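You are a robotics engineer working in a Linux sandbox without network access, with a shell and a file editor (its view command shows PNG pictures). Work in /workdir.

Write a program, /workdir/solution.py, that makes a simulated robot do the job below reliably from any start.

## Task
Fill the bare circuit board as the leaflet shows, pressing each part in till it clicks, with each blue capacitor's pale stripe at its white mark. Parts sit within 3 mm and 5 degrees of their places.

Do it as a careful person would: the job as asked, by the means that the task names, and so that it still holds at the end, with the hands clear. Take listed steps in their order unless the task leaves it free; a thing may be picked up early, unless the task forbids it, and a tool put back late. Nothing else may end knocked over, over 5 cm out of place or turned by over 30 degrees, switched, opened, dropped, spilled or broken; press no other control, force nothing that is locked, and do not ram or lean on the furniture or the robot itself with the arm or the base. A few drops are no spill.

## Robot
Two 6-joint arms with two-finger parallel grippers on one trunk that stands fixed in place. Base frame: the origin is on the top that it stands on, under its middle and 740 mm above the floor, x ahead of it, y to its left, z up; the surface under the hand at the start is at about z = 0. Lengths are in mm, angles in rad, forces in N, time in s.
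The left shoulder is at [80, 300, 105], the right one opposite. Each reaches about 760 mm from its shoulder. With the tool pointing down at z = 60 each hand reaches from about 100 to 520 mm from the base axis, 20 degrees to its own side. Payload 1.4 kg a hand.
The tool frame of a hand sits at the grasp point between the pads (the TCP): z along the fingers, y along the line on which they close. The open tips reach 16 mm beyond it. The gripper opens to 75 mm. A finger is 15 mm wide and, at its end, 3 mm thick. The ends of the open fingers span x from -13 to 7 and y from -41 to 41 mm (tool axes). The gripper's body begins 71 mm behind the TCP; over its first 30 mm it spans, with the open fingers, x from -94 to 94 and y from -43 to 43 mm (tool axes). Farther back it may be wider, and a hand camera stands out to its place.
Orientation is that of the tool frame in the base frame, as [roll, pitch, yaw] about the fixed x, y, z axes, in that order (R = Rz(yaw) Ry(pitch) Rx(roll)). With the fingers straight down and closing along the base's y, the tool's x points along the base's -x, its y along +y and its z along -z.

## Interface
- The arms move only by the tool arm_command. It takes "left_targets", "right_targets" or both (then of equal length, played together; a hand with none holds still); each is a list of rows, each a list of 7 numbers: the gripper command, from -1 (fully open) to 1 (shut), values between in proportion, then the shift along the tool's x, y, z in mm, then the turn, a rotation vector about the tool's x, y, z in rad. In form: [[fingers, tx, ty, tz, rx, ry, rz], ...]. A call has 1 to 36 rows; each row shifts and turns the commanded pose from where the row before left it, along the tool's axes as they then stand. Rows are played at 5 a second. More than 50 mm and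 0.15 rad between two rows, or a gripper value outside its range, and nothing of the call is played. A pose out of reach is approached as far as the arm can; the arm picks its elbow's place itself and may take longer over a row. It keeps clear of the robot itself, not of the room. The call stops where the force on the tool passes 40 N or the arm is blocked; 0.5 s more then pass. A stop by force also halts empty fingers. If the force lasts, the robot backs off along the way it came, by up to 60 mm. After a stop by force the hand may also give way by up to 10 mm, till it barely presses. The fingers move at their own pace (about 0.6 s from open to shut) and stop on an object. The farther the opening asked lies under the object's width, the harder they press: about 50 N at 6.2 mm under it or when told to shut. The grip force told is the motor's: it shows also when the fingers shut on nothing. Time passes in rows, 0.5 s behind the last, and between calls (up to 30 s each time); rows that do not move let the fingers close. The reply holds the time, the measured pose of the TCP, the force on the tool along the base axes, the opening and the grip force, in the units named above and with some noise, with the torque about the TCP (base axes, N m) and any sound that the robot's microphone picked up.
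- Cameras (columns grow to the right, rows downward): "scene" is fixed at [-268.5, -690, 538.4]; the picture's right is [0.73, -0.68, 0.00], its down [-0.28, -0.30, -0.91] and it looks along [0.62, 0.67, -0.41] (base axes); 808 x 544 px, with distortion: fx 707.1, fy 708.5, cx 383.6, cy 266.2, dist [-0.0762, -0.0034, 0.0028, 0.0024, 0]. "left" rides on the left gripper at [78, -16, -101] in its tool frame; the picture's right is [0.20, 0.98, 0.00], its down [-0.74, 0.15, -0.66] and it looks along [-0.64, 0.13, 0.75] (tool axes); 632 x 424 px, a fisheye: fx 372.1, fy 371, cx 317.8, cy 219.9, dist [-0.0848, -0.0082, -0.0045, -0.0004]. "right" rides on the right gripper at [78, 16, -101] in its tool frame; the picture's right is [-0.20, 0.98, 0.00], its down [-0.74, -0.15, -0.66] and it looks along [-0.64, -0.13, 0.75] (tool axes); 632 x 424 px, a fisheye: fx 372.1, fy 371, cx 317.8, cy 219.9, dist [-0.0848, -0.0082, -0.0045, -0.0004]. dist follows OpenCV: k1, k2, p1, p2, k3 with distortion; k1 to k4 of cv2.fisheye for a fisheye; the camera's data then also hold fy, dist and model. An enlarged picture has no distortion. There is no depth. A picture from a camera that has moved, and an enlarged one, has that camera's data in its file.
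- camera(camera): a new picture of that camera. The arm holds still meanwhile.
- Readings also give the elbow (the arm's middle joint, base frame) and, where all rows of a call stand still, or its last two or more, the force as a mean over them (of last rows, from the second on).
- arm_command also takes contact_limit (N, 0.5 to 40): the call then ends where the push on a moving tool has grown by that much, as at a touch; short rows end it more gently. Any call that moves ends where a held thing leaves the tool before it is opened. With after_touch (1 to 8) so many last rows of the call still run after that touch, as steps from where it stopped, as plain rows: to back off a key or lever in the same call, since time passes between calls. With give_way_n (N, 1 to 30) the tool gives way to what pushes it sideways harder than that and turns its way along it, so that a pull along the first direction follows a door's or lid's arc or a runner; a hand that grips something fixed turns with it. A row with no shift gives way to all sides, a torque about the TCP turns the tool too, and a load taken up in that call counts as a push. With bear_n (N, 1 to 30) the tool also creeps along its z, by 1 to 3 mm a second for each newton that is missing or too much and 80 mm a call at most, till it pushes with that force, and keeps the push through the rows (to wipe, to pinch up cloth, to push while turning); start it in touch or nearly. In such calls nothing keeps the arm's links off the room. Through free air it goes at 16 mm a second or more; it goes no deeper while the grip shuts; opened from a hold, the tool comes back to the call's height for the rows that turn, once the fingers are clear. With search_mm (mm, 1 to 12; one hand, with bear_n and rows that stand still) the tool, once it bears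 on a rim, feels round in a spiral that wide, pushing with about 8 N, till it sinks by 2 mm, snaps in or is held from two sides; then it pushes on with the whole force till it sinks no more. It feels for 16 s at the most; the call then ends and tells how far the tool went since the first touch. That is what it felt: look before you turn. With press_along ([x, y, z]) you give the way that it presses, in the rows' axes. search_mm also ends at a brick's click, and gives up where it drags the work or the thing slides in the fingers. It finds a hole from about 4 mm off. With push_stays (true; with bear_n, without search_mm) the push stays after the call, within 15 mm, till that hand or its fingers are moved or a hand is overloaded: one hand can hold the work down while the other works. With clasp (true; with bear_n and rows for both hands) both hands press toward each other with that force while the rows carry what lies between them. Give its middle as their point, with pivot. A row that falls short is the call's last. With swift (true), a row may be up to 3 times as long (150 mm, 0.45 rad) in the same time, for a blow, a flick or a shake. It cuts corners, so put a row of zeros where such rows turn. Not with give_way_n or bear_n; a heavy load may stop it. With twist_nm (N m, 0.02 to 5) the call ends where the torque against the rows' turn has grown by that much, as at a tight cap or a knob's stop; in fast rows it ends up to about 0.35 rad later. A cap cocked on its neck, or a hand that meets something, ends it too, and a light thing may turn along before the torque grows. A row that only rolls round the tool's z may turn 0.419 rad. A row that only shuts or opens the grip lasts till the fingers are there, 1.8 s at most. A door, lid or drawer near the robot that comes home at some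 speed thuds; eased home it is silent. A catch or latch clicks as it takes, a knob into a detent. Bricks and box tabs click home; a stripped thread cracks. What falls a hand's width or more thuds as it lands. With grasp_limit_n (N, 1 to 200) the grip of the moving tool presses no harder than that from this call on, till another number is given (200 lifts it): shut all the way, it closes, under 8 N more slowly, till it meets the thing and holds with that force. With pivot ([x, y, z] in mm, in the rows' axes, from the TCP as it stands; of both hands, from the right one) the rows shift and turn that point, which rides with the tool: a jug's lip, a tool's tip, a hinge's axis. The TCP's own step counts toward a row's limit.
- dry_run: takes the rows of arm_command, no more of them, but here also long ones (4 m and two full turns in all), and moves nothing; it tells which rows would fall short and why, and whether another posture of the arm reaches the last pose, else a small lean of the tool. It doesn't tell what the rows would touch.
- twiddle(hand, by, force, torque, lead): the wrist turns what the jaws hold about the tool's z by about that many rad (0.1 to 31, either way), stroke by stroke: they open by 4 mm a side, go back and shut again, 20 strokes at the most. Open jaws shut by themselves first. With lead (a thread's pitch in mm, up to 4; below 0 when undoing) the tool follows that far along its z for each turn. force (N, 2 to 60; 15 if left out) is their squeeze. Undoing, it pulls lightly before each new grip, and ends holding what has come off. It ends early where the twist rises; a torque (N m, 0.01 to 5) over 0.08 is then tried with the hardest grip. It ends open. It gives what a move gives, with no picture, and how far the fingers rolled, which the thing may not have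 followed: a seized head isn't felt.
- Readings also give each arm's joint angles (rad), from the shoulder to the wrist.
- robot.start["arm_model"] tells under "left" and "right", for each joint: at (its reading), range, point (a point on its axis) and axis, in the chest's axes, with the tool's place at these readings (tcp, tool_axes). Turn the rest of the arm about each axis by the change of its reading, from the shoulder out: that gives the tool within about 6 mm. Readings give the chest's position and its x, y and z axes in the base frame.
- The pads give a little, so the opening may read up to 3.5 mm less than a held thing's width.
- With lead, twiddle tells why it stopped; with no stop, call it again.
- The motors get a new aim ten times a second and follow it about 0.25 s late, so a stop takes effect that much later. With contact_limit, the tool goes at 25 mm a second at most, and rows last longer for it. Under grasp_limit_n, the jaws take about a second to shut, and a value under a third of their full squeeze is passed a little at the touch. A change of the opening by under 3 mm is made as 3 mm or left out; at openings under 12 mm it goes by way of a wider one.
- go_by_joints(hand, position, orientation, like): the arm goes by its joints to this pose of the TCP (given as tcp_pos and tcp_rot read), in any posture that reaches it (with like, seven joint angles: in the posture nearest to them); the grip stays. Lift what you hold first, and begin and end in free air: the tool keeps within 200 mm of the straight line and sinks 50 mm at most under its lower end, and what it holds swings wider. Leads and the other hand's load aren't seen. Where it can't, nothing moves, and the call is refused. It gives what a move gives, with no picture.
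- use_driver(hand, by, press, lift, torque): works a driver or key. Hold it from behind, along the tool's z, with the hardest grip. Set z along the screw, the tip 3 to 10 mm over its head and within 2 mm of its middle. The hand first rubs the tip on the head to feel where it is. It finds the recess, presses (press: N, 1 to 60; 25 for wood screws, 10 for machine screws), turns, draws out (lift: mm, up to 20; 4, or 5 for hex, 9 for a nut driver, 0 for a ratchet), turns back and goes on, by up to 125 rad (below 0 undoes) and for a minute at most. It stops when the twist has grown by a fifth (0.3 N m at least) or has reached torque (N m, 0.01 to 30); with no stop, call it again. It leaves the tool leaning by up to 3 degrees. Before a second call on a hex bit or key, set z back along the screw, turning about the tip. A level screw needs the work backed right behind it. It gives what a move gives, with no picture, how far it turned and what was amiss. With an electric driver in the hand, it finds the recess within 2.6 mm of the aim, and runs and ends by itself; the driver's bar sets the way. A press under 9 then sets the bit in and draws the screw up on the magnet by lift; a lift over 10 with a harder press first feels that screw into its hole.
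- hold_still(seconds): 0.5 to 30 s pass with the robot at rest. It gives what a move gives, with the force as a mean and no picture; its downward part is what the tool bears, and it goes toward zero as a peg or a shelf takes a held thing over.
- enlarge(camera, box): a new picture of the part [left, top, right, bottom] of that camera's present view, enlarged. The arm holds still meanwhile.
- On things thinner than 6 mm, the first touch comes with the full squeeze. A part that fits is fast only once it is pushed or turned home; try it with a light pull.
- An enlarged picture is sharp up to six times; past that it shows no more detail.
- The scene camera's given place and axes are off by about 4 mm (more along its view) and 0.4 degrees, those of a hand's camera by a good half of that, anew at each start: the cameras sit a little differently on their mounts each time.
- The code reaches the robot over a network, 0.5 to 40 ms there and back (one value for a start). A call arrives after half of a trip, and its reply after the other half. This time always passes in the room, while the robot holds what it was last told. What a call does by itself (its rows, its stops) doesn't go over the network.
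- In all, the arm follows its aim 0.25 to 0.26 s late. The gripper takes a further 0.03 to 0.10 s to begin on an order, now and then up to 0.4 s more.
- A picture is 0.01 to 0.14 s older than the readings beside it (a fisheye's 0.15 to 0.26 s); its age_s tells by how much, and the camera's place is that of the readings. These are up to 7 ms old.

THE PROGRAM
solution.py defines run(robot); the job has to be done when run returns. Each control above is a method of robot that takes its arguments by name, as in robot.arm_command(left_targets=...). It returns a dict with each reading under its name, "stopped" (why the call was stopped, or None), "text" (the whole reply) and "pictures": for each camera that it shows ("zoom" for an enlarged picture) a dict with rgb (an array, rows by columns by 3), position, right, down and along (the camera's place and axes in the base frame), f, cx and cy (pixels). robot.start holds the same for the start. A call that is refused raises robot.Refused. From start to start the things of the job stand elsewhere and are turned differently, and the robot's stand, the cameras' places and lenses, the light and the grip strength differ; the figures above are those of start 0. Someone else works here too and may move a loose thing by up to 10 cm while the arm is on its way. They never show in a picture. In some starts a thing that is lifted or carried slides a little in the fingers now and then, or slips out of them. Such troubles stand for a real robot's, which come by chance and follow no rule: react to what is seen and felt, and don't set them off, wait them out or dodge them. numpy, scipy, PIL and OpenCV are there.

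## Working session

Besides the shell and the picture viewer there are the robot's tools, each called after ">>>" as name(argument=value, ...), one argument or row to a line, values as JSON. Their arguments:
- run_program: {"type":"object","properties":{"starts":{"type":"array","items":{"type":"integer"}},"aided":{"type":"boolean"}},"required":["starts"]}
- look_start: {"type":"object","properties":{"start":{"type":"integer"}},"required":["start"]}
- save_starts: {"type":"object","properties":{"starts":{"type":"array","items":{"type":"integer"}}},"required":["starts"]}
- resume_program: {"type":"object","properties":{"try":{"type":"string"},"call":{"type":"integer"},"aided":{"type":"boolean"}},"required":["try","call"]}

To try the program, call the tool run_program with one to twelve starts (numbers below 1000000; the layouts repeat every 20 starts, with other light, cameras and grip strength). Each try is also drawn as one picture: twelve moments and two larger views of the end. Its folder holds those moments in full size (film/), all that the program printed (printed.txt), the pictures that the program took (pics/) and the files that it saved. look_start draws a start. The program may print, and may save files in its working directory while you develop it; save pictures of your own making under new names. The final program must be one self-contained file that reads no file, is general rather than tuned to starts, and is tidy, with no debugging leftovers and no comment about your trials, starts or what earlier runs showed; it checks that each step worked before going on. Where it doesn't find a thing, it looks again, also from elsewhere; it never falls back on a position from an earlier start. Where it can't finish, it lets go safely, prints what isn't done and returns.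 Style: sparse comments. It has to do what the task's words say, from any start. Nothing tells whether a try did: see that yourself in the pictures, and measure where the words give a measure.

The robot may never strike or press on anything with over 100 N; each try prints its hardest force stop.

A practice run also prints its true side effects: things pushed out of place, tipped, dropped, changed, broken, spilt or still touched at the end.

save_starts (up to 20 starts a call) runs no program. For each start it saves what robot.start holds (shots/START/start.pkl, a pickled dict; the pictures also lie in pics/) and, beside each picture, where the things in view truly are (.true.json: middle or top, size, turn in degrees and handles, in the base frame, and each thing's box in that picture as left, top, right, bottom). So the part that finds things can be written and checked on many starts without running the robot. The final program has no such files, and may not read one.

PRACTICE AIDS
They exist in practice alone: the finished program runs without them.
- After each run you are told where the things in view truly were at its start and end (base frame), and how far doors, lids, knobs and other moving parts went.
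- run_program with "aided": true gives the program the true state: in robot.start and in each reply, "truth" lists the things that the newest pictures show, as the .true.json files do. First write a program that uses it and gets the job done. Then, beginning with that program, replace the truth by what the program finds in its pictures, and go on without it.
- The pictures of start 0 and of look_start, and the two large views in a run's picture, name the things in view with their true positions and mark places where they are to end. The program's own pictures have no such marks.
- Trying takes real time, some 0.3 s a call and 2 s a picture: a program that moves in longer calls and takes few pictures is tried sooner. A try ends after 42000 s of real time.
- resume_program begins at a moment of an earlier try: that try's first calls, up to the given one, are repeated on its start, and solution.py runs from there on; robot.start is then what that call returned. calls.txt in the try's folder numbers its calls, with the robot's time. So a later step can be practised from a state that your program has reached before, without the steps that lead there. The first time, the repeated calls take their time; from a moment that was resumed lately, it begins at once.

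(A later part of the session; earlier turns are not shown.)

View /workdir/a.png

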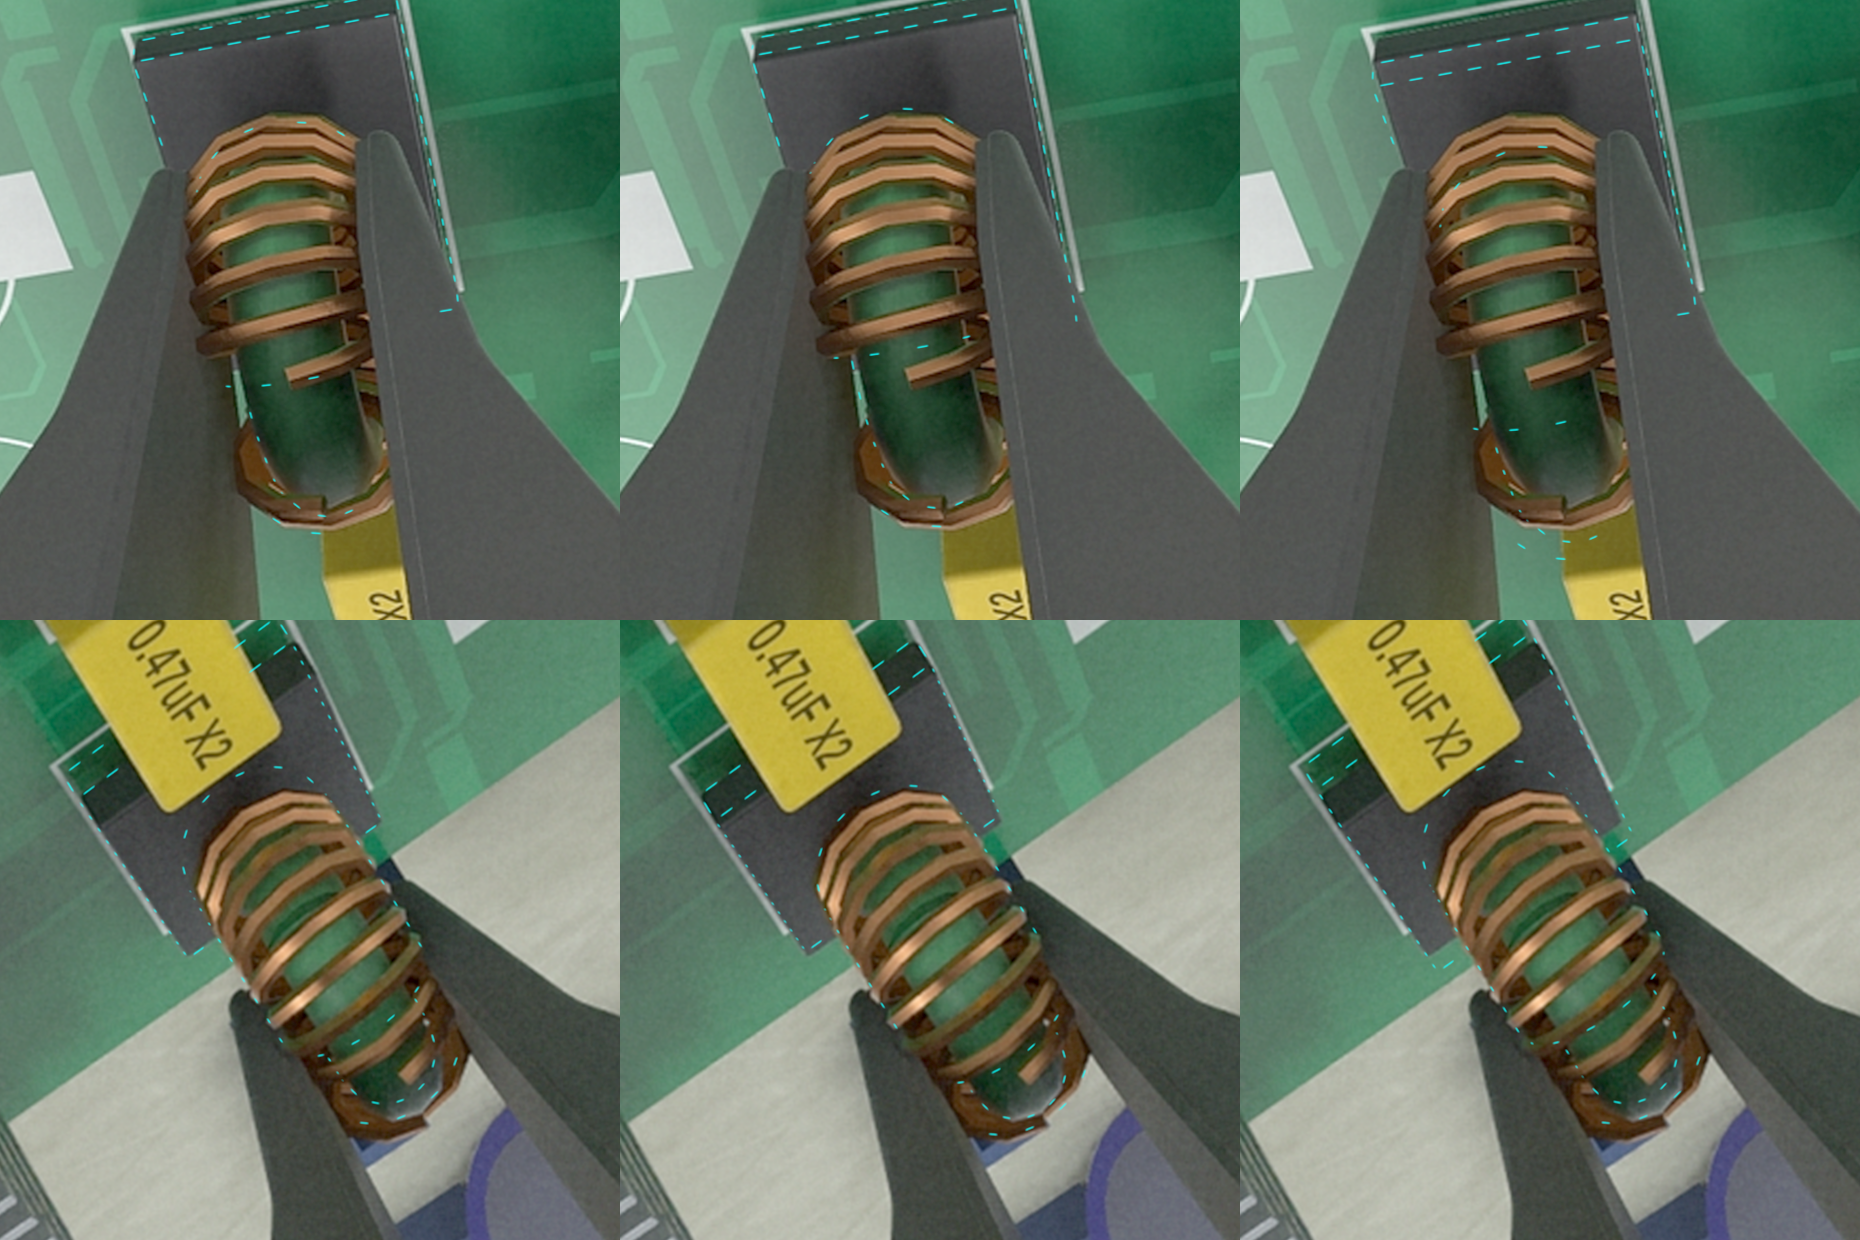

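```bash
cd /workdir && wc -l src/*.py dev/run.py && cat src/i_hands.py
```

```text
   241 src/a_math.py
   208 src/b_world.py
   201 src/c_vision.py
   284 src/d_parts.py
   334 src/e_arm.py
    82 src/f_grips.py
   202 src/g_cell.py
   181 src/h_plan.py
   263 src/i_hands.py
   163 src/j_job.py
   108 dev/run.py
  2267 total


# ---------------------------------------------------------------- handling a part

DETOUR = 2 * (STICTION + BACKLASH) + .005
PECK_DEPTH = 5.
PRESSES = (6, 12, 18, 23, 28, 32, 36)


def sureness(T, lengths, angle):
    """Information on a pose, from its spreads along the axes of T."""
    out = np.eye(6) / angle ** 2
    out[:3, :3] = T[:3, :3] / np.square(lengths) @ T[:3, :3].T
    return out


def feet(kind):
    """The points of a part that have to find their places on the board."""
    return np.array([(0, y, 5.) for y in (-15, 15)]) if kind is FUSE else np.c_[kind.pins, np.full(len(kind.pins), -PIN)]


def squared_up(kind, goal, T):
    """Of the poses that fill the same place as the goal, the nearest to T."""
    if kind is not FUSE:
        return goal
    roll = (inv(goal) @ T)[:3, :3]
    return goal @ about(kind.middle, [0, 0, 0, 0, np.arctan2(roll[X, Z] - roll[Z, X], roll[X, X] + roll[Z, Z]), 0])


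class Hands(Planner):
    def zoom(self, arm, part, T, margin=12.):
        return arm.look(apply(T, part.kind.middle), part.kind.body.radius + margin)

    def track(self, part, T, views, spread, held=False):
        """The part's fit in these views, from where it should be; None if it isn't there."""
        kind, scene = part.kind, self.things(part)
        clues = [Clues(view, scene, apply(T, kind.middle)) for view in views]
        fit = follow_up(kind, T, clues, scene, spread)
        return fit if fit.edges > .3 and (held or fit.edges > .4 and fit.quality > .5) else None

    def way_out(self, arm, T, length=STAND_OFF):
        """Joint positions along the roomiest of some straight ways from a tool pose into free air."""
        scene = self.obstacles(arm)
        paths = [arm.away(T, length * unit(up * UP - (1 - up) * T[:3, Z])) for up in (1, .5, 0)]
        paths = [np.array(path) for path in paths if len(path) > 1]
        return max(paths, key=lambda path: (arm.gap(path[1:], scene, 5) + 3).sum(), default=np.zeros((0, 6)))

    def withdraw(self, arm):
        path = self.way_out(arm, arm.tool)
        if len(path):
            arm.follow(path[1:])

    def come_down(self, arm, T):
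        path = self.way_out(arm, T)
        if not len(path):
            raise Setback(f'the {arm.name} arm has no way down')
        arm.travel(path[-1], self.obstacles(arm))
        arm.follow(path[-2::-1])

    def let_go(self, arm, wider=5.):
        arm.load = None
        arm.set_opening(max(arm.width + 1 + wider, 12))

    def forget(self, part, near):
        self.loose = [other for other in self.loose if other is not part]
        self.last_seen = near * (1, 1, 0)

    def spread_fingers(self, part, grip):
        """The opening, and the shift along it, that leave each finger the most room between the part and other things."""
        gaps, tool, best = np.arange(.5, 6.1, .5), part.T @ grip.G, []
        for side in (1, -1):
            points = apply(tool, (FINGER_POINTS + np.multiply.outer(grip.width / 2 + gaps, [[0, 1, 0]])) * (1, side, 1))
            room = clearance(self.things(part), points + 2 * UP, 0, 2.5)
            best.append(gaps[np.argmax(np.minimum(gaps, room) + .05 * gaps)])
        return min(grip.width + sum(best), OPEN), (best[0] - best[1]) / 2

    def close_on(self, arm, part, T, grip, aside=0.):
        """From the stand-off, bring the open fingers round the part at pose T and shut them."""
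        goal = T @ grip.G @ shift(y=aside)
        clear = min(TIP + 3 - apply(inv(grip.G), part.kind.bulk.corners)[:, Z].min(), STAND_OFF)
        for back in (clear, 0):
            arm.glide(goal @ shift(z=-back))
            miss = arm.settle(goal @ shift(z=-back), 10 * UP)
        if miss < 2.5:
            arm.set_opening(0)
        if miss >= 2.5 or abs(arm.width + 1 - grip.width) > 2.5:
            arm.set_opening(max(arm.width + 4, grip.width + 6))
            arm.glide(goal @ shift(z=-STAND_OFF))
            raise Setback(f'the {arm.name} hand did not get hold of the {part.kind.name}')

    def note_grip(self, arm, part, T):
        part.grip = inv(arm.tool) @ T
        part.hold.G = inv(part.grip)[None]

    def take_on(self, arm, part, grip):
        self.loose = [other for other in self.loose if other is not part]
        arm.load, arm.other.load, part.hold = part, None, grip[None]
        part.hold.cost = np.zeros(1)
        self.note_grip(arm, part, arm.tool @ inv(grip.G))

    def check_grip(self, arm):
        """See how the part sits in the fingers."""
        part = arm.load
        view = self.zoom(arm, part, arm.tool @ part.grip)
        T = arm.tool @ part.grip
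        fit = self.track(part, T, [view], sureness(arm.tool, (1.2, .6, 1.2), .05), True)
        if fit:
            self.note_grip(arm, part, fit.each[0])
        return fit

    def pick(self, arm, part, grip):
        self.park(arm.other)
        arm.opening, aside = self.spread_fingers(part, grip)
        arm.travel(arm.joints_for(part.T @ grip.G @ shift(y=aside, z=-STAND_OFF)), self.obstacles(arm))
        fit = self.track(part, part.T, [self.zoom(arm, part, part.T)], sureness(np.eye(4), (2.5, 2.5, 1), .06))
        if not fit or not same_pose(part.kind, fit.each[0], part.T, 9, .2 if fit.edges > .5 else .08):
            self.forget(part, part.middle)
            raise Setback(f'the {part.kind.name} is not where it was')
        try:
            self.close_on(arm, part, fit.each[0], grip, aside)
        except Setback:
            self.forget(part, part.middle)
            raise
        self.take_on(arm, part, grip)
        self.withdraw(arm)
        self.check_grip(arm)

    def hand_over(self, part, leg):
        giver, taker, grip = leg.giver, leg.taker, leg.second
        self.park(taker)
        giver.travel(giver.joints_for(leg.meeting @ inv(part.grip)), self.obstacles(giver))
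        taker.opening = min(grip.width + 8, OPEN)
        taker.travel(taker.joints_for(giver.tool @ part.grip @ grip.G @ shift(z=-STAND_OFF)), self.obstacles(taker))
        before = part.grip
        views = [self.zoom(arm, part, giver.tool @ part.grip, 16) for arm in (taker, giver)]
        views[0].sureness = np.linalg.inv(np.linalg.inv(views[0].sureness) + np.diag(np.repeat([1.5, .008], 3) ** 2))
        fit = self.track(part, giver.tool @ part.grip, views, sureness(giver.tool, (1.2, .6, 1.2), .05), True)
        if not fit:
            raise Setback(f'the {part.kind.name} was not seen in the {giver.name} hand')
        self.note_grip(giver, part, fit.each[1])
        rooms = [hands_apart(giver, Grips(inv(held)[None], part.hold.width, *[None] * 3), taker, grip[None], 8)[0, 0]
                 for held in (before, part.grip)]
        if not same_pose(part.kind, before, part.grip, 6, .25) or rooms[1] < min(rooms[0] - .7, 1):
            raise Setback(f'the {part.kind.name} has shifted in the fingers')
        self.close_on(taker, part, fit.each[0], grip)
        self.let_go(giver, 8)
        self.take_on(taker, part, grip)
        giver.glide(giver.tool @ shift(z=-STAND_OFF - 6))
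        self.check_grip(taker)
        self.park(giver)

    def put_down(self, arm, part, goal):
        self.park(arm.other)
        T = goal @ inv(part.grip)
        self.come_down(arm, shift(z=5) @ T)
        arm.settle(shift(z=5) @ T, within=1.5)
        arm.glide(shift(z=-1.5) @ T)
        part.T = arm.tool @ part.grip
        part.T[Z, 3] = goal[Z, 3]
        self.loose.append(part)
        self.let_go(arm, 8)
        self.withdraw(arm)
        fit = self.track(part, part.T, [self.zoom(arm, part, part.T)], sureness(np.eye(4), (2.5, 2.5, .5), .08))
        if not fit or unlikely(part.kind, fit.T, self.things(part)) > 1:
            self.forget(part, part.middle)
        else:
            part.T = resting(part.kind, fit.T, self.things(part))

    def watch(self, arm, part, goal):
        """Bring the other arm's camera to where it sees the part over its place, from across the holder's view."""
        kind, watcher = part.kind, arm.other
        centre = apply(goal, kind.middle / 2) + 6 * UP
        qs, cameras = watcher.outlooks(centre, (170, 350), (14, 55), 24000)
        eyes, own = cameras[:, :3, 3], unit((arm.tool @ arm.lens())[:3, 3] - centre)
        cost = 2.5 * (unit(eyes - centre) @ own) ** 2 + norm(eyes - centre) / 400
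        order = np.argsort(cost)[:4000]
        order = order[watcher.gap(qs[order], self.obstacles(watcher), 18) >= 18][:400:3]
        scene = self.things() + arm.bodies()
        outline_ = apply(shift(z=PIN) @ goal, np.concatenate([kind.points[::len(kind.points) // 25], *[feet(kind)] * 3]))
        around = circle(kind.size[:2].max() / 2 + 8, BOARD_TOP + 1, *goal[:2, 3], 16)
        cost = [cost[i] - 3 * in_sight(scene, eyes[i], outline_).mean() - in_sight(scene, eyes[i], around).mean() for i in order]
        return self.visit(watcher, qs[order[np.argsort(cost)]], 18) is not None

    def gauge(self, arm, part, goal, fixes):
        """Where the held part is over the board; fixes keeps what each camera's pose had to be corrected by."""
        views = []
        for each, fix in fixes.items():
            view = each.look(apply(inv(fix) @ goal, part.kind.middle / 2) + 5 * UP, part.kind.body.radius + 26)
            told, view.T = view.T, fix @ view.T
            if not self.anchor(view, (3, 3, 2, 1.2, .8, .6)):
                view.sureness = view.sureness / 9
            fixes[each] = view.T @ inv(told)
            views.append(view)
        fit = self.track(part, fixes[arm] @ arm.tool @ part.grip, views, sureness(arm.tool, (1.2, .8, 1.2), .05), True)
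        if not fit:
            raise Setback(f'the {part.kind.name} was not seen over its place')
        self.note_grip(arm, part, inv(fixes[arm]) @ fit.each[0])
        return fit.T

    def misfit(self, arm, part, goal, fixes):
        """The held part's pose, the nearest right pose, and how far its feet are above and beside their places."""
        T = self.gauge(arm, part, goal, fixes)
        goal = squared_up(part.kind, goal, T)
        miss = apply(T, feet(part.kind)) - apply(goal, feet(part.kind))
        self.report(miss, T, goal)
        return T, goal, miss[:, Z].mean(), norm(miss[:, :2]).max()

    def peck(self, arm, aim, height):
        """Rise, and come down on the aim with every joint turning the same way each time."""
        lift = 9 * (arm.joints_for(shift(z=1) @ arm.tool_at(aim)) - aim)
        top = aim + lift * .6 + np.where(lift < -.003, -1, 1) * np.maximum(np.abs(lift), DETOUR)
        rise = [arm.q + share * lift for share in (0, .5, 1, 1.2)] if height < PIN + 3 else []
        arm.play(rise + [top, top] + [aim + share * lift for share in (1.6, 1.5, 1.2, 1, .8, .6, .45, .3, .18, .08, 0, 0)])

    def press(self, arm, part, goal, fixes, clicks):
        """Push straight down, harder and harder, till the part clicks; stop early if its pins stand on the board."""
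        start, trim = arm.q, np.zeros(6)
        push = pressing(start, apply(part.grip, feet(part.kind).mean(0)))
        with contextlib.suppress(Setback):
            for force in PRESSES:
                aim = start + force * push + trim
                arm.play([*np.linspace(arm.aim, aim, 6)[1:], aim])
                if arm.clicks > clicks:
                    break
                if force == PRESSES[1]:
                    _, _, height, aside = self.misfit(arm, part, goal, fixes)
                    if aside > (1.5 if height < PIN - 1 or part.kind is FUSE else .4):
                        break
                trim[3:] += .7 * (start - arm.q)[3:]
        arm.play([*np.linspace(arm.aim, arm.q + 2 * push, 8)[1:], arm.q])

    def drive_home(self, arm, part, goal, fixes):
        """Set the part down lightly, see by how much it misses, and try again till it can be pressed in."""
        kind, clicks, height = part.kind, arm.clicks, PIN + 9
        aim = arm.joints_for(inv(fixes[arm]) @ shift(z=PIN + 1) @ goal @ inv(part.grip))
        for attempt in range(12):
            self.peck(arm, aim, height)
            T, goal, height, aside = self.misfit(arm, part, goal, fixes)
            landed, tool = arm.q, arm.tool
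            if arm.clicks > clicks or angle_between(T, goal) < .07 and height < PIN + 1.5 and aside < .8 + .6 * (height < PIN - 1):
                self.press(arm, part, goal, fixes, clicks)
                if arm.clicks > clicks:
                    return goal
            if angle_between(T, goal) > .4 or not len(self.holds(arm, part, goal, part.hold, True, 2)):
                raise Setback(f'the {kind.name} has shifted in the fingers')
            motion = shift(*RANDOM.normal(0, .08 * max(attempt - 4, 0), 2), height) @ goal @ inv(T)
            aim = aim + (arm.joints_for(motion @ tool) - landed) * (1 if attempt < 2 else .75)
            above = (apply(arm.tool_at(aim) @ inv(tool) @ T, feet(kind)) - apply(goal, feet(kind)))[:, Z].mean()
            aim = arm.joints_for(shift(z=(PIN - PECK_DEPTH if aside < 6 else PIN + 1) - above) @ arm.tool_at(aim))
        raise Setback(f'the {kind.name} did not go into its place')

    def insert(self, arm, part, leg):
        fixes = {}
        self.park(arm.other)
        self.come_down(arm, shift(z=PIN + 10) @ leg.goal @ inv(part.grip))
        for each in [arm, arm.other][:1 + self.watch(arm, part, leg.goal)]:
            view = self.sight(each, unsure=True)
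            fixes[each] = view.T @ inv(each.tool @ each.lens())
        part.T, part.place = self.drive_home(arm, part, leg.goal, fixes), leg.place
        self.seated.append(part)
        self.let_go(arm)
        self.withdraw(arm)
        self.park(arm.other)
```

```bash
cd /workdir && cat src/e_arm.py src/j_job.py
```

```text
# ---------------------------------------------------------------- the arms

OPEN = 75.
SAG = np.array([0, .8, -.7, 5.5, 6, 0]) * 1e-3
BACKLASH = np.array([2.3, .25, .25, .25, .5, .5]) * 1e-3
STICTION = np.array([3.5, 5, 7, 7, 4, 4]) * 1e-3
ERROR_SPREAD = np.r_[[.04] * 6, [2.5] * 3, [.005] * 3, 150, 150, 4, .01, .01, .2, [5e-4] * 3, 2e-3, 3e-3, 1e-3]
UNMODELLED = np.diag(np.repeat([.35, .0013], 3) ** 2)
ROOM = Body([lathe([(60, 0), (60, 75)], 'other', sides=10), box(60, 60, (0, 700), 'other'),
             box((780, 900), 2000, (0, 900), 'other'), box((0, 900), (580, 900), (0, 220), 'other')])


class Setback(Exception):
    """A step did not work out; the job looks again and goes on from what it then finds."""


class Balked(Setback):
    """The robot would not go on, to keep clear of itself."""


def weight_torques(q):
    upper = q[..., 1]
    fore = upper + q[..., 2] - np.pi / 2
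    hand = fore + q[..., 3] - np.pi / 2
    wrist = -(.87 + .88 * np.cos(q[..., 4])) * np.sin(hand)
    elbow = wrist + 5.4 * np.cos(fore) + 1.6 * np.sin(fore)
    return np.stack([0 * upper, elbow + 9.1 * np.sin(upper), elbow, wrist, -.6 * np.sin(q[..., 4]) * np.cos(hand), 0 * upper], -1)


def between(A, B, step=20., swing=.1):
    """Poses along the straight line from A to B, without A."""
    spin = log6(inv(A) @ B)[3:]
    count = int(max(1, np.ceil(norm(B[:3, 3] - A[:3, 3]) / step), np.ceil(norm(spin) / swing)))
    share = np.arange(1, count + 1)[:, None] / count
    poses = A @ exp6(share * np.r_[0, 0, 0, spin])
    poses[:, :3, 3] = A[:3, 3] + share * (B[:3, 3] - A[:3, 3])
    return poses


def densify(path, step=40., swing=.135):
    """Joint positions along a path, without its start, close enough together to be rows."""
    if slack(np.array(path)).min() < -.15:
        raise Setback('an arm cannot go that way')
    out = []
    for a, b in zip(path, path[1:]):
        poses = forward(np.linspace(a, b, 13))
        count = np.ceil(12 * max(norm(np.diff(poses[:, :3, 3], axis=0)).max() / step,
                                 angle_between(poses[1:], poses[:-1]).max() / swing, 1e-3))
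        out += list(np.linspace(a, b, int(count) + 1)[1:])
    return np.array(out)


def told_pose(picture):
    return pose(Rotation.from_matrix(np.array([picture[k] for k in ('right', 'down', 'along')]).T).as_matrix(), picture['position'])


def finger_pairs(opening, count=None):
    """Points on both fingers in the tool's frame, for each opening."""
    points = FINGER_POINTS[:count] + np.multiply.outer(opening, [[0, .5, 0]])
    return np.concatenate([points, points * (1, -1, 1)], -2)


class Arm:
    """One arm: its readings, its calibration against the board, its moves and its camera."""

    def __init__(self, robot, name):
        self.robot, self.name, self.side, self.other = robot, name, SIDE[name], None
        self.foot = pose(position=np.array(robot.start['chest position']) + (60, 300 * self.side, 0))
        self.base = shift(-380) @ self.foot
        self.errors, self.doubt, self.sightings = np.zeros(24), np.diag(ERROR_SPREAD ** 2), []
        self.motors = self.q = None
        self.note(robot.start)
        self.aim, self.command, self.adrift = self.q, forward(self.q), False
        self.opening, self.load, self.clicks = OPEN, None, 0
        self.home = np.array([.12 * self.side, -.05, 1.45, 1., 0, 0])
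        picture = robot.start['pictures'][name]
        self.mount = inv(self.foot @ forward(self.q)) @ told_pose(picture)
        self.palm, self.palm_balls = palm(self.mount)
        self.wide, self.gain = View(picture), np.ones(3)

    def note(self, reply):
        j = self.joints = reply[self.name + '_joint angles']
        q = np.array([-self.side * j[0], j[1], j[3], j[4], self.side * (j[5] - np.pi / 2), self.side * j[6]])
        miss = reply[self.name + '_tcp_pos'] - (self.foot @ forward(q))[:3, 3]
        self.turn_motors(q + np.linalg.pinv(jacobian(q)[:3]) @ miss)
        self.width, self.force = reply[self.name + '_width'], np.array(reply[self.name + '_contact_force'])

    def turn_motors(self, motors):
        """The links trail the motors by their backlash."""
        self.motors, self.q = motors, motors if self.q is None else np.clip(self.q, motors - BACKLASH, motors + BACKLASH)

    @property
    def parked(self):
        return np.abs(self.aim - self.home).max() < .02

    # -- where things truly are

    def true_joints(self, q, errors):
        torques = weight_torques(q)
        return q + errors[..., :6] + (SAG + errors[..., 18:]) * torques + 1.3e-3 * np.tanh(10 * torques) * (0, 0, 0, 1, 1, 0)

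    @property
    def stand(self):
        return self.base @ exp6(self.errors[12:18])

    def tool_at(self, q):
        return self.stand @ forward(self.true_joints(q, self.errors))

    @property
    def tool(self):
        return self.tool_at(self.q)

    def lens(self, errors=None):
        errors = self.errors if errors is None else errors
        return pose(position=errors[..., 6:9]) @ self.mount @ exp6(errors[..., 6:12] * [0, 0, 0, 1, 1, 1])

    def joints_for(self, T):
        true = backward(inv(self.stand) @ T)
        q = true - self.errors[:6]
        for _ in range(2):
            q = q + true - self.true_joints(q, self.errors)
        return q

    def camera_slopes(self, q):
        """The camera's poses at these joint readings, and how each calibration error moves them."""
        errors = self.errors + np.vstack([np.zeros(24), np.eye(24) * 1e-5])
        cameras = self.base @ exp6(errors[:, 12:18]) @ forward(self.true_joints(q[:, None], errors)) @ self.lens(errors)
        return cameras[:, 0], np.swapaxes(twist_at(cameras[:, :1, :3, 3], cameras[:, 1:] @ inv(cameras[:, :1])), 1, 2) / 1e-5

    def learn(self, view, information):
        """Fit the joint offsets, the stand and the camera's mount to all the camera poses seen so far."""
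        self.sightings.append((view.q, view.T, information @ np.linalg.inv(np.eye(6) + UNMODELLED @ information)))
        q, seen, weights = map(np.array, zip(*self.sightings))
        trust = np.ones(len(q))
        for step in range(4):
            cameras, slopes = self.camera_slopes(q)
            miss = twist_at(cameras[:, :3, 3], seen @ inv(cameras))
            if step > 1:
                trust = 1 / (1 + np.einsum('ni,nij,nj->n', miss, weights, miss) / 25)
            weighted = np.swapaxes(slopes, 1, 2) @ weights * trust[:, None, None]
            self.doubt = np.linalg.inv((weighted @ slopes).sum(0) + np.diag(ERROR_SPREAD ** -2))
            self.errors = self.errors + self.doubt @ ((weighted @ miss[..., None]).sum(0)[:, 0] - self.errors / ERROR_SPREAD ** 2)

    # -- what the arm takes up

    def hand_bodies(self, T, opening):
        return [(FINGERS[s], T @ shift(y=s * opening / 2)) for s in (1, -1)] + [(self.palm, T)]

    def bodies(self, q=None, opening=None):
        *links, tool = (self.stand @ T for T in link_frames(self.true_joints(self.q if q is None else q, self.errors)))
        links[0] = links[0] @ shift(-20)
        return list(zip(LINKS, links)) + self.hand_bodies(tool, self.width if opening is None else opening)

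    def carried(self):
        return [(self.load.kind.body, self.tool @ self.load.grip)] if self.load else []

    def hand_balls(self, opening):
        return np.concatenate([finger_pairs(opening), self.palm_balls[:, :3]]), np.r_[np.zeros(2 * len(FINGER_POINTS)), self.palm_balls[:, 3]]

    def body_gap(self, q, scene, most=15.):
        """Room that the links have in the scene, and that the hand has from its own arm."""
        frames = link_frames(self.true_joints(q, self.errors))
        balls = np.concatenate([apply(self.stand @ T, points) for T, points in zip(frames, LINK_BALLS)], -2)
        gap = clearance(scene, balls, 52, most)
        points, radii = self.hand_balls(40)
        for body, T in zip(LINKS[:2], (frames[0] @ shift(-20), frames[1])):
            gap = np.minimum(gap, clearance([(body, np.eye(4))], apply(inv(T) @ frames[-1], points[::3]), radii[::3] + 10, most))
        return gap

    def gap(self, q, scene, most=15., as_now=True):
        points, radii = self.hand_balls(max(self.opening, self.width) if as_now else 40)
        if self.load and as_now:
            extra = apply(self.load.grip, self.load.kind.points)
            points, radii = np.concatenate([points, extra]), np.r_[radii, np.zeros(len(extra))]
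        return np.minimum(clearance(scene, apply(self.tool_at(q), points), radii, most), self.body_gap(q, scene, most))

    # -- moving

    def play(self, qs, **options):
        """Send joint positions as rows."""
        qs = densify([self.aim, *np.clip(qs, LOW + .002, HIGH - .002)], 46, .142)
        for at in range(0, len(qs), 36):
            chunk, rows, command = qs[at:at + 36], [], self.command
            for T in forward(chunk):
                # The controller rounds each row, so the next row makes up for it.
                step = log6(inv(command) @ T)
                rows.append([1 - 2 * self.opening / OPEN, *step[:3].round(1).tolist(), *step[3:].round(4).tolist()])
                command = command @ exp6(rows[-1][1:])
            reply = self.robot.arm_command(**{self.name + '_targets': rows}, **options)
            short = 'out of reach' in reply['text']
            for q in chunk[:-1] if not (reply['stopped'] or short) else []:
                self.turn_motors(np.clip(self.motors, q - 2 * STICTION, q + 2 * STICTION))
            self.note(reply)
            self.other.note(reply)
            self.aim, self.command = chunk[-1], command
            self.clicks += any(word in line for line in reply['text'].splitlines() if 'heard' in line for word in ('snap', 'click'))
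            if reply['stopped'] or short:
                self.aim, self.command, self.adrift = self.motors, forward(self.motors), True
                raise (Setback(f"the {self.name} arm stopped: {reply['stopped']}") if reply['stopped'] else
                       Balked(f'the {self.name} arm could not reach'))

    def reset_command(self):
        """After a stop the commanded pose is known only roughly; this sets it outright."""
        T = self.foot @ self.command
        try:
            self.note(self.robot.go_by_joints(hand=self.name, position=T[:3, 3].tolist(), like=list(self.joints),
                                              orientation=Rotation.from_matrix(T[:3, :3]).as_euler('xyz').tolist()))
            self.adrift = False
        except self.robot.Refused:
            pass

    def follow(self, path, step=40.):
        qs = list(densify([self.aim, *path], step))
        last = [self.aim, *qs][-2]
        self.play(qs[:-1] + [.35 * last + .65 * qs[-1], .08 * last + .92 * qs[-1], qs[-1], qs[-1]])

    def glide(self, T, step=8.):
        """Go in a straight line, with the command ahead of each joint by its friction."""
        path = self.joints_for(between(self.tool, T, step))
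        if slack(path).min() < -.02:
            raise Setback(f'the {self.name} arm cannot go that way')
        self.follow(path + .8 * STICTION * np.clip((path[-1] - self.q) / .003, -1, 1))

    def away(self, T, move, pivot=np.zeros(3)):
        """Joint positions from a pose along a straight move; where the wrist runs out, the tool leans about the pivot."""
        pivot, path, least = apply(T, pivot), [], 0
        axis = unit(np.cross(pivot - self.stand[:3, 3], UP))
        leaning = about(pivot, np.outer(np.radians(np.arange(0, 45, 2)), np.r_[0, 0, 0, axis])) @ T
        for step in np.linspace(0, move, int(norm(move) / 9) + 2):
            options = self.joints_for(pose(position=step) @ leaning[least:least + 5])
            good = np.flatnonzero(slack(options) > .02)
            if not len(good):
                break
            path.append(options[good[0]])
            least += good[0]
        return path

    def set_opening(self, opening):
        self.opening = float(np.clip(opening, 0, OPEN))
        self.play([self.aim] * 5)

    def route(self, goal, scene, margin=14.):
        """Joint positions to pass on a free way to the goal, or None."""
        ends = self.gap(np.array([self.q, goal]), scene, margin)

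        def free(a, b):
            qs = densify([a, b], 14, .09)
            places = self.tool_at(qs)[:, :3, 3]
            allowed = [gap - 1 + .15 * norm(places - self.tool_at(q)[:3, 3]) for gap, q in zip(ends, (self.q, goal))]
            return (self.gap(qs, scene, margin) >= np.minimum(np.minimum(*allowed), margin - 1)).all()

        def raised(q):
            T = self.tool_at(q)
            options = [q, *self.joints_for(np.array([shift(z=50) @ T, T @ shift(z=-50)])),
                       q - (0, .15, .05, 0, 0, 0), q - (0, .35, .15, 0, 0, 0), q - (0, .6, .1, 0, 0, 0)]
            return [o for o in options if slack(o) > 0 or o is q]

        def length(path):
            return norm(np.diff([self.q, *path], axis=0) * (1, 1, 1, .5, .4, .3)).sum()

        known = {}

        def passable(path):
            for a, b in zip([self.q, *path], path):
                key = a.tobytes() + b.tobytes()
                if key not in known:
                    known[key] = np.array_equal(a, b) or free(a, b)
                if not known[key]:
                    return False
            return True

        pairs = sorted(([a, b, goal] for a in raised(self.q) for b in raised(goal)), key=length)
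        detours = (self.q + goal) / 2 + RANDOM.normal(0, 1, (200, 6)) * (.4, .4, .4, .4, .4, .6) - (0, .3, .1, 0, 0, 0)
        detours = detours[slack(detours) > .05]
        detours = detours[self.gap(detours, scene, margin) >= margin][:12]
        longer = sorted(([a, via, b, goal] for a, b, _ in pairs for via in detours), key=length)
        return next(filter(passable, pairs + longer), None)

    def travel(self, goal, scene, path=None):
        for berth in (20, 40, 60):
            path = path or self.route(goal, scene) or self.route(goal, scene, 8)
            if path is None:
                break
            try:
                return self.follow([q for q, before in zip(path, [None, *path]) if q is not before and q is not self.q])
            except Balked:
                path = None
                scene = scene + [(body, pose(position=offset) @ T) for body, T in self.other.bodies()[2:]
                                 for offset in berth * np.vstack([np.eye(3), -np.eye(3)])]
        raise Setback(f'the {self.name} arm has no free way')

    def settle(self, T, point=np.zeros(3), within=.7, tries=5):
        """Work against the joints' friction till a point of the tool is where the pose T has it."""
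        goal, levers = self.joints_for(T), np.maximum(norm(jacobian(self.q, point)[:3].T), 60)
        for _ in range(tries):
            if norm(apply(self.tool, point) - apply(T, point)) < within and angle_between(self.tool, T) < .015:
                break
            miss, ahead = goal - self.q, self.aim - self.q
            push = np.sign(miss) * np.maximum(np.sign(miss) * ahead, .6 * STICTION) + .8 * miss
            self.play([self.q + np.where(np.abs(miss) * levers > .5 * within, np.clip(push, -.025, .025), .7 * ahead)] * 2)
        return norm(apply(self.tool, point) - apply(T, point))

    # -- looking

    def outlooks(self, targets, distance, elevation, count=4000):
        """Joint positions that show a target above the fingers, with the direction that each looks from."""
        around, up = RANDOM.uniform(0, 2 * np.pi, count), np.radians(RANDOM.uniform(*elevation, count))
        targets = np.atleast_2d(targets)[RANDOM.integers(len(np.atleast_2d(targets)), size=count)]
        cameras = (pose(position=targets) @ turn(Z, around) @ turn(Y, np.pi / 2 + up) @ shift(z=-RANDOM.uniform(*distance, count))
                   @ turn(Z, RANDOM.uniform(-np.pi, np.pi, count)) @ turn(Y, RANDOM.uniform(-.25, .25, count))
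                   @ turn(X, -RANDOM.uniform(.28, .38, count)))
        q = self.joints_for(cameras @ inv(self.lens()))
        keep = slack(q) > .08
        return q[keep], cameras[keep]

    def look(self, point=None, radius=None):
        """A wide picture, or an enlarged one of a ball."""
        if point is None:
            picture = self.robot.camera(camera=self.name)['pictures'][self.name]
        else:
            local = apply(inv(self.tool @ self.lens()), point)
            centre, half = self.wide.project_local(local), np.clip(self.wide.focus[0] * radius / norm(local), 40, 200)
            centre = np.clip(centre, half / 2, self.wide.size - half / 2)
            bounds = np.r_[np.maximum(centre - half, 0), np.minimum(centre + half, self.wide.size - 1)]
            picture = self.robot.enlarge(camera=self.name, box=[int(v) for v in bounds])['pictures']['zoom']
        self.turn_motors(backward(inv(self.foot) @ told_pose(picture) @ inv(self.mount)))
        view = View(picture, self.tool @ self.lens(), self.hand_bodies(inv(self.lens()), self.width)[:2] + [(RAILS, inv(self.lens()))],
                    self.bodies()[:2] + self.other.bodies())
        slopes = self.camera_slopes(self.q[None])[1][0]
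        view.sureness = np.linalg.inv(slopes @ self.doubt @ slopes.T + 2 * UNMODELLED)
        view.name, view.gain, view.q = self.name, self.gain, self.q
        return view


# ---------------------------------------------------------------- the job

EASES = (0, .7, 1.4)


class Job(Hands):
    def __init__(self, robot):
        super().__init__(robot)
        self.last_seen, self.in_the_way = None, None

    def begin(self):
        for arm in self.arms:
            if not arm.parked and not arm.sightings:
                arm.follow([arm.q - (0, .15, .05, 0, 0, 0)])
            arm.opening = 0
        for arm in self.arms:
            self.park(arm)
        self.survey()

    def open_places(self):
        return [place for place in LEAFLET if not any(part.place is place for part in self.seated)]

    @property
    def held(self):
        return [arm.load for arm in self.arms if arm.load]

    def look_round(self, centre, radius):
        area, views = SEARCH_AREA[self.within_reach(SEARCH_AREA) & (norm(SEARCH_AREA - centre) < radius)], []
        for arm in sorted(self.arms, key=lambda arm: arm.parked):
            mine = area[(area[:, Y] * arm.side > -30) | (radius < 150)]
            if len(mine) and (not views or radius >= 150):
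                self.park(arm.other)
                arm.opening = 0
                views += self.scan(arm, mine)
        if views:
            self.search(views, area)

    def find_again(self):
        """Look for a part that has moved or fallen, in wider and wider circles."""
        near, self.last_seen, count = self.last_seen, None, len(self.loose)
        for radius in (45, 130, 260):
            if len(self.loose) == count and self.missing():
                self.look_round(near, radius)

    def find(self, kind):
        """Look all over for a part; one that was taken for a like one is looked at anew."""
        alike = {other for _, kinds, _ in SIGNS if kind in kinds for other in kinds}
        for doubted in ((), alike):
            self.loose = [part for part in self.loose if part.kind not in doubted]
            self.look_round(np.zeros(3), np.inf)
            if any(part.kind is kind for part in self.loose):
                return
        raise Setback(f'no {kind.name} was found')

    def set_aside(self, part):
        """The next move that takes a part to a free spot."""
        for steady, ease in itertools.product((True, not self.held), EASES):
            leg = self.leg(part, self.starts(part, ease), self.rests(part, 60, steady), lambda arm: [], False, ease)
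            if leg:
                break
        else:
            self.in_the_way = None
            raise Setback(f'there is no way to set the {part.kind.name} aside')
        if self.held:
            self.in_the_way = None
            self.put_down(leg.giver, part, leg.goal)
        else:
            self.pick(leg.giver, part, leg.first)

    def neighbour(self, parts):
        """A loose part that may be keeping the hands off these."""
        gaps = {other: min(clearance([(other.kind.bulk, other.T)], apply(part.T, part.kind.points), 0, 50) for part in parts)
                for other in self.loose if other not in parts}
        return min((other for other, gap in gaps.items() if gap < 45), key=gaps.get, default=None)

    def step(self, places):
        """Do the next move towards filling one of these places, which are all for one kind of part."""
        kind = places[0][0]
        if self.last_seen is not None and not self.held:
            return self.find_again()
        strays = [part for part in self.held + self.loose if part is self.in_the_way or part.kind is not kind
                  and (part in self.held or (np.abs(part.middle[:2]) < (70, 100)).all())]
        if strays and (not self.held or strays[0] in self.held):
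            return self.set_aside(strays[0])
        parts = self.held or [part for part in self.loose if part.kind is kind]
        if not parts:
            return self.find(kind)
        for ease in EASES[len(self.held):]:
            leg, part = self.plan(parts, places, ease)
            if leg:
                break
        else:
            self.in_the_way = parts[0] if self.held else self.neighbour(parts)
            raise Setback(f'there is no way to handle the {kind.name}')
        if not self.held:
            self.pick(leg.giver, part, leg.first)
        elif leg.taker:
            self.hand_over(part, leg)
        elif leg.place:
            self.insert(leg.giver, part, leg)
        else:
            self.put_down(leg.giver, part, leg.goal)

    def recover(self):
        """Find out what each hand still holds, and bring the hands into free air."""
        for arm in sorted(self.arms, key=lambda arm: arm.load is not None):
            with contextlib.suppress(Setback):
                arm.set_opening(arm.opening)
                if arm.load and arm.width < arm.load.hold.width[0] - 6:
                    self.forget(arm.load, arm.tool[:3, 3])
                    arm.load = None
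                if not arm.load and arm.width > arm.opening + 2:
                    self.let_go(arm, 8)
                for _ in range(2):
                    if arm.gap(arm.q[None], self.obstacles(arm))[0] < 10:
                        self.withdraw(arm)
                if arm.load:
                    self.check_grip(arm)

    def attempt(self, action, *arguments):
        try:
            action(*arguments)
            return True
        except (Setback, ValueError, self.robot.Refused) as trouble:
            print(trouble)
            with contextlib.suppress(ValueError, self.robot.Refused):
                self.recover()
            return False

    def fill(self, kind):
        """Fill the open places of one kind, as long as that gets anywhere."""
        setbacks = steps = 0
        while setbacks < 9 and steps < 40 and (places := [place for place in self.open_places() if place[0] is kind]):
            done, steps = len(self.seated), steps + 1
            if not self.attempt(self.step, places):
                setbacks += 1
                if self.held and setbacks % 3 == 0:
                    self.in_the_way = self.held[0]
            if len(self.seated) > done:
                setbacks = steps = 0

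    def work(self):
        if self.surveyed or any(self.attempt(self.begin) for _ in range(3)):
            for kind in KINDS * 2:
                self.fill(kind)

    def finish(self):
        for _ in range(3):
            if self.held:
                self.attempt(self.set_aside, self.held[0])
        for arm in self.arms * 2:
            self.attempt(self.park, arm)
        for kind, x, y in self.open_places():
            print(f'Not done: the {kind.name} at ({x}, {y}) mm from the middle of the board.')


def run(robot):
    cv2.setNumThreads(1)
    job = Job(robot)
    job.work()
    job.finish()
```

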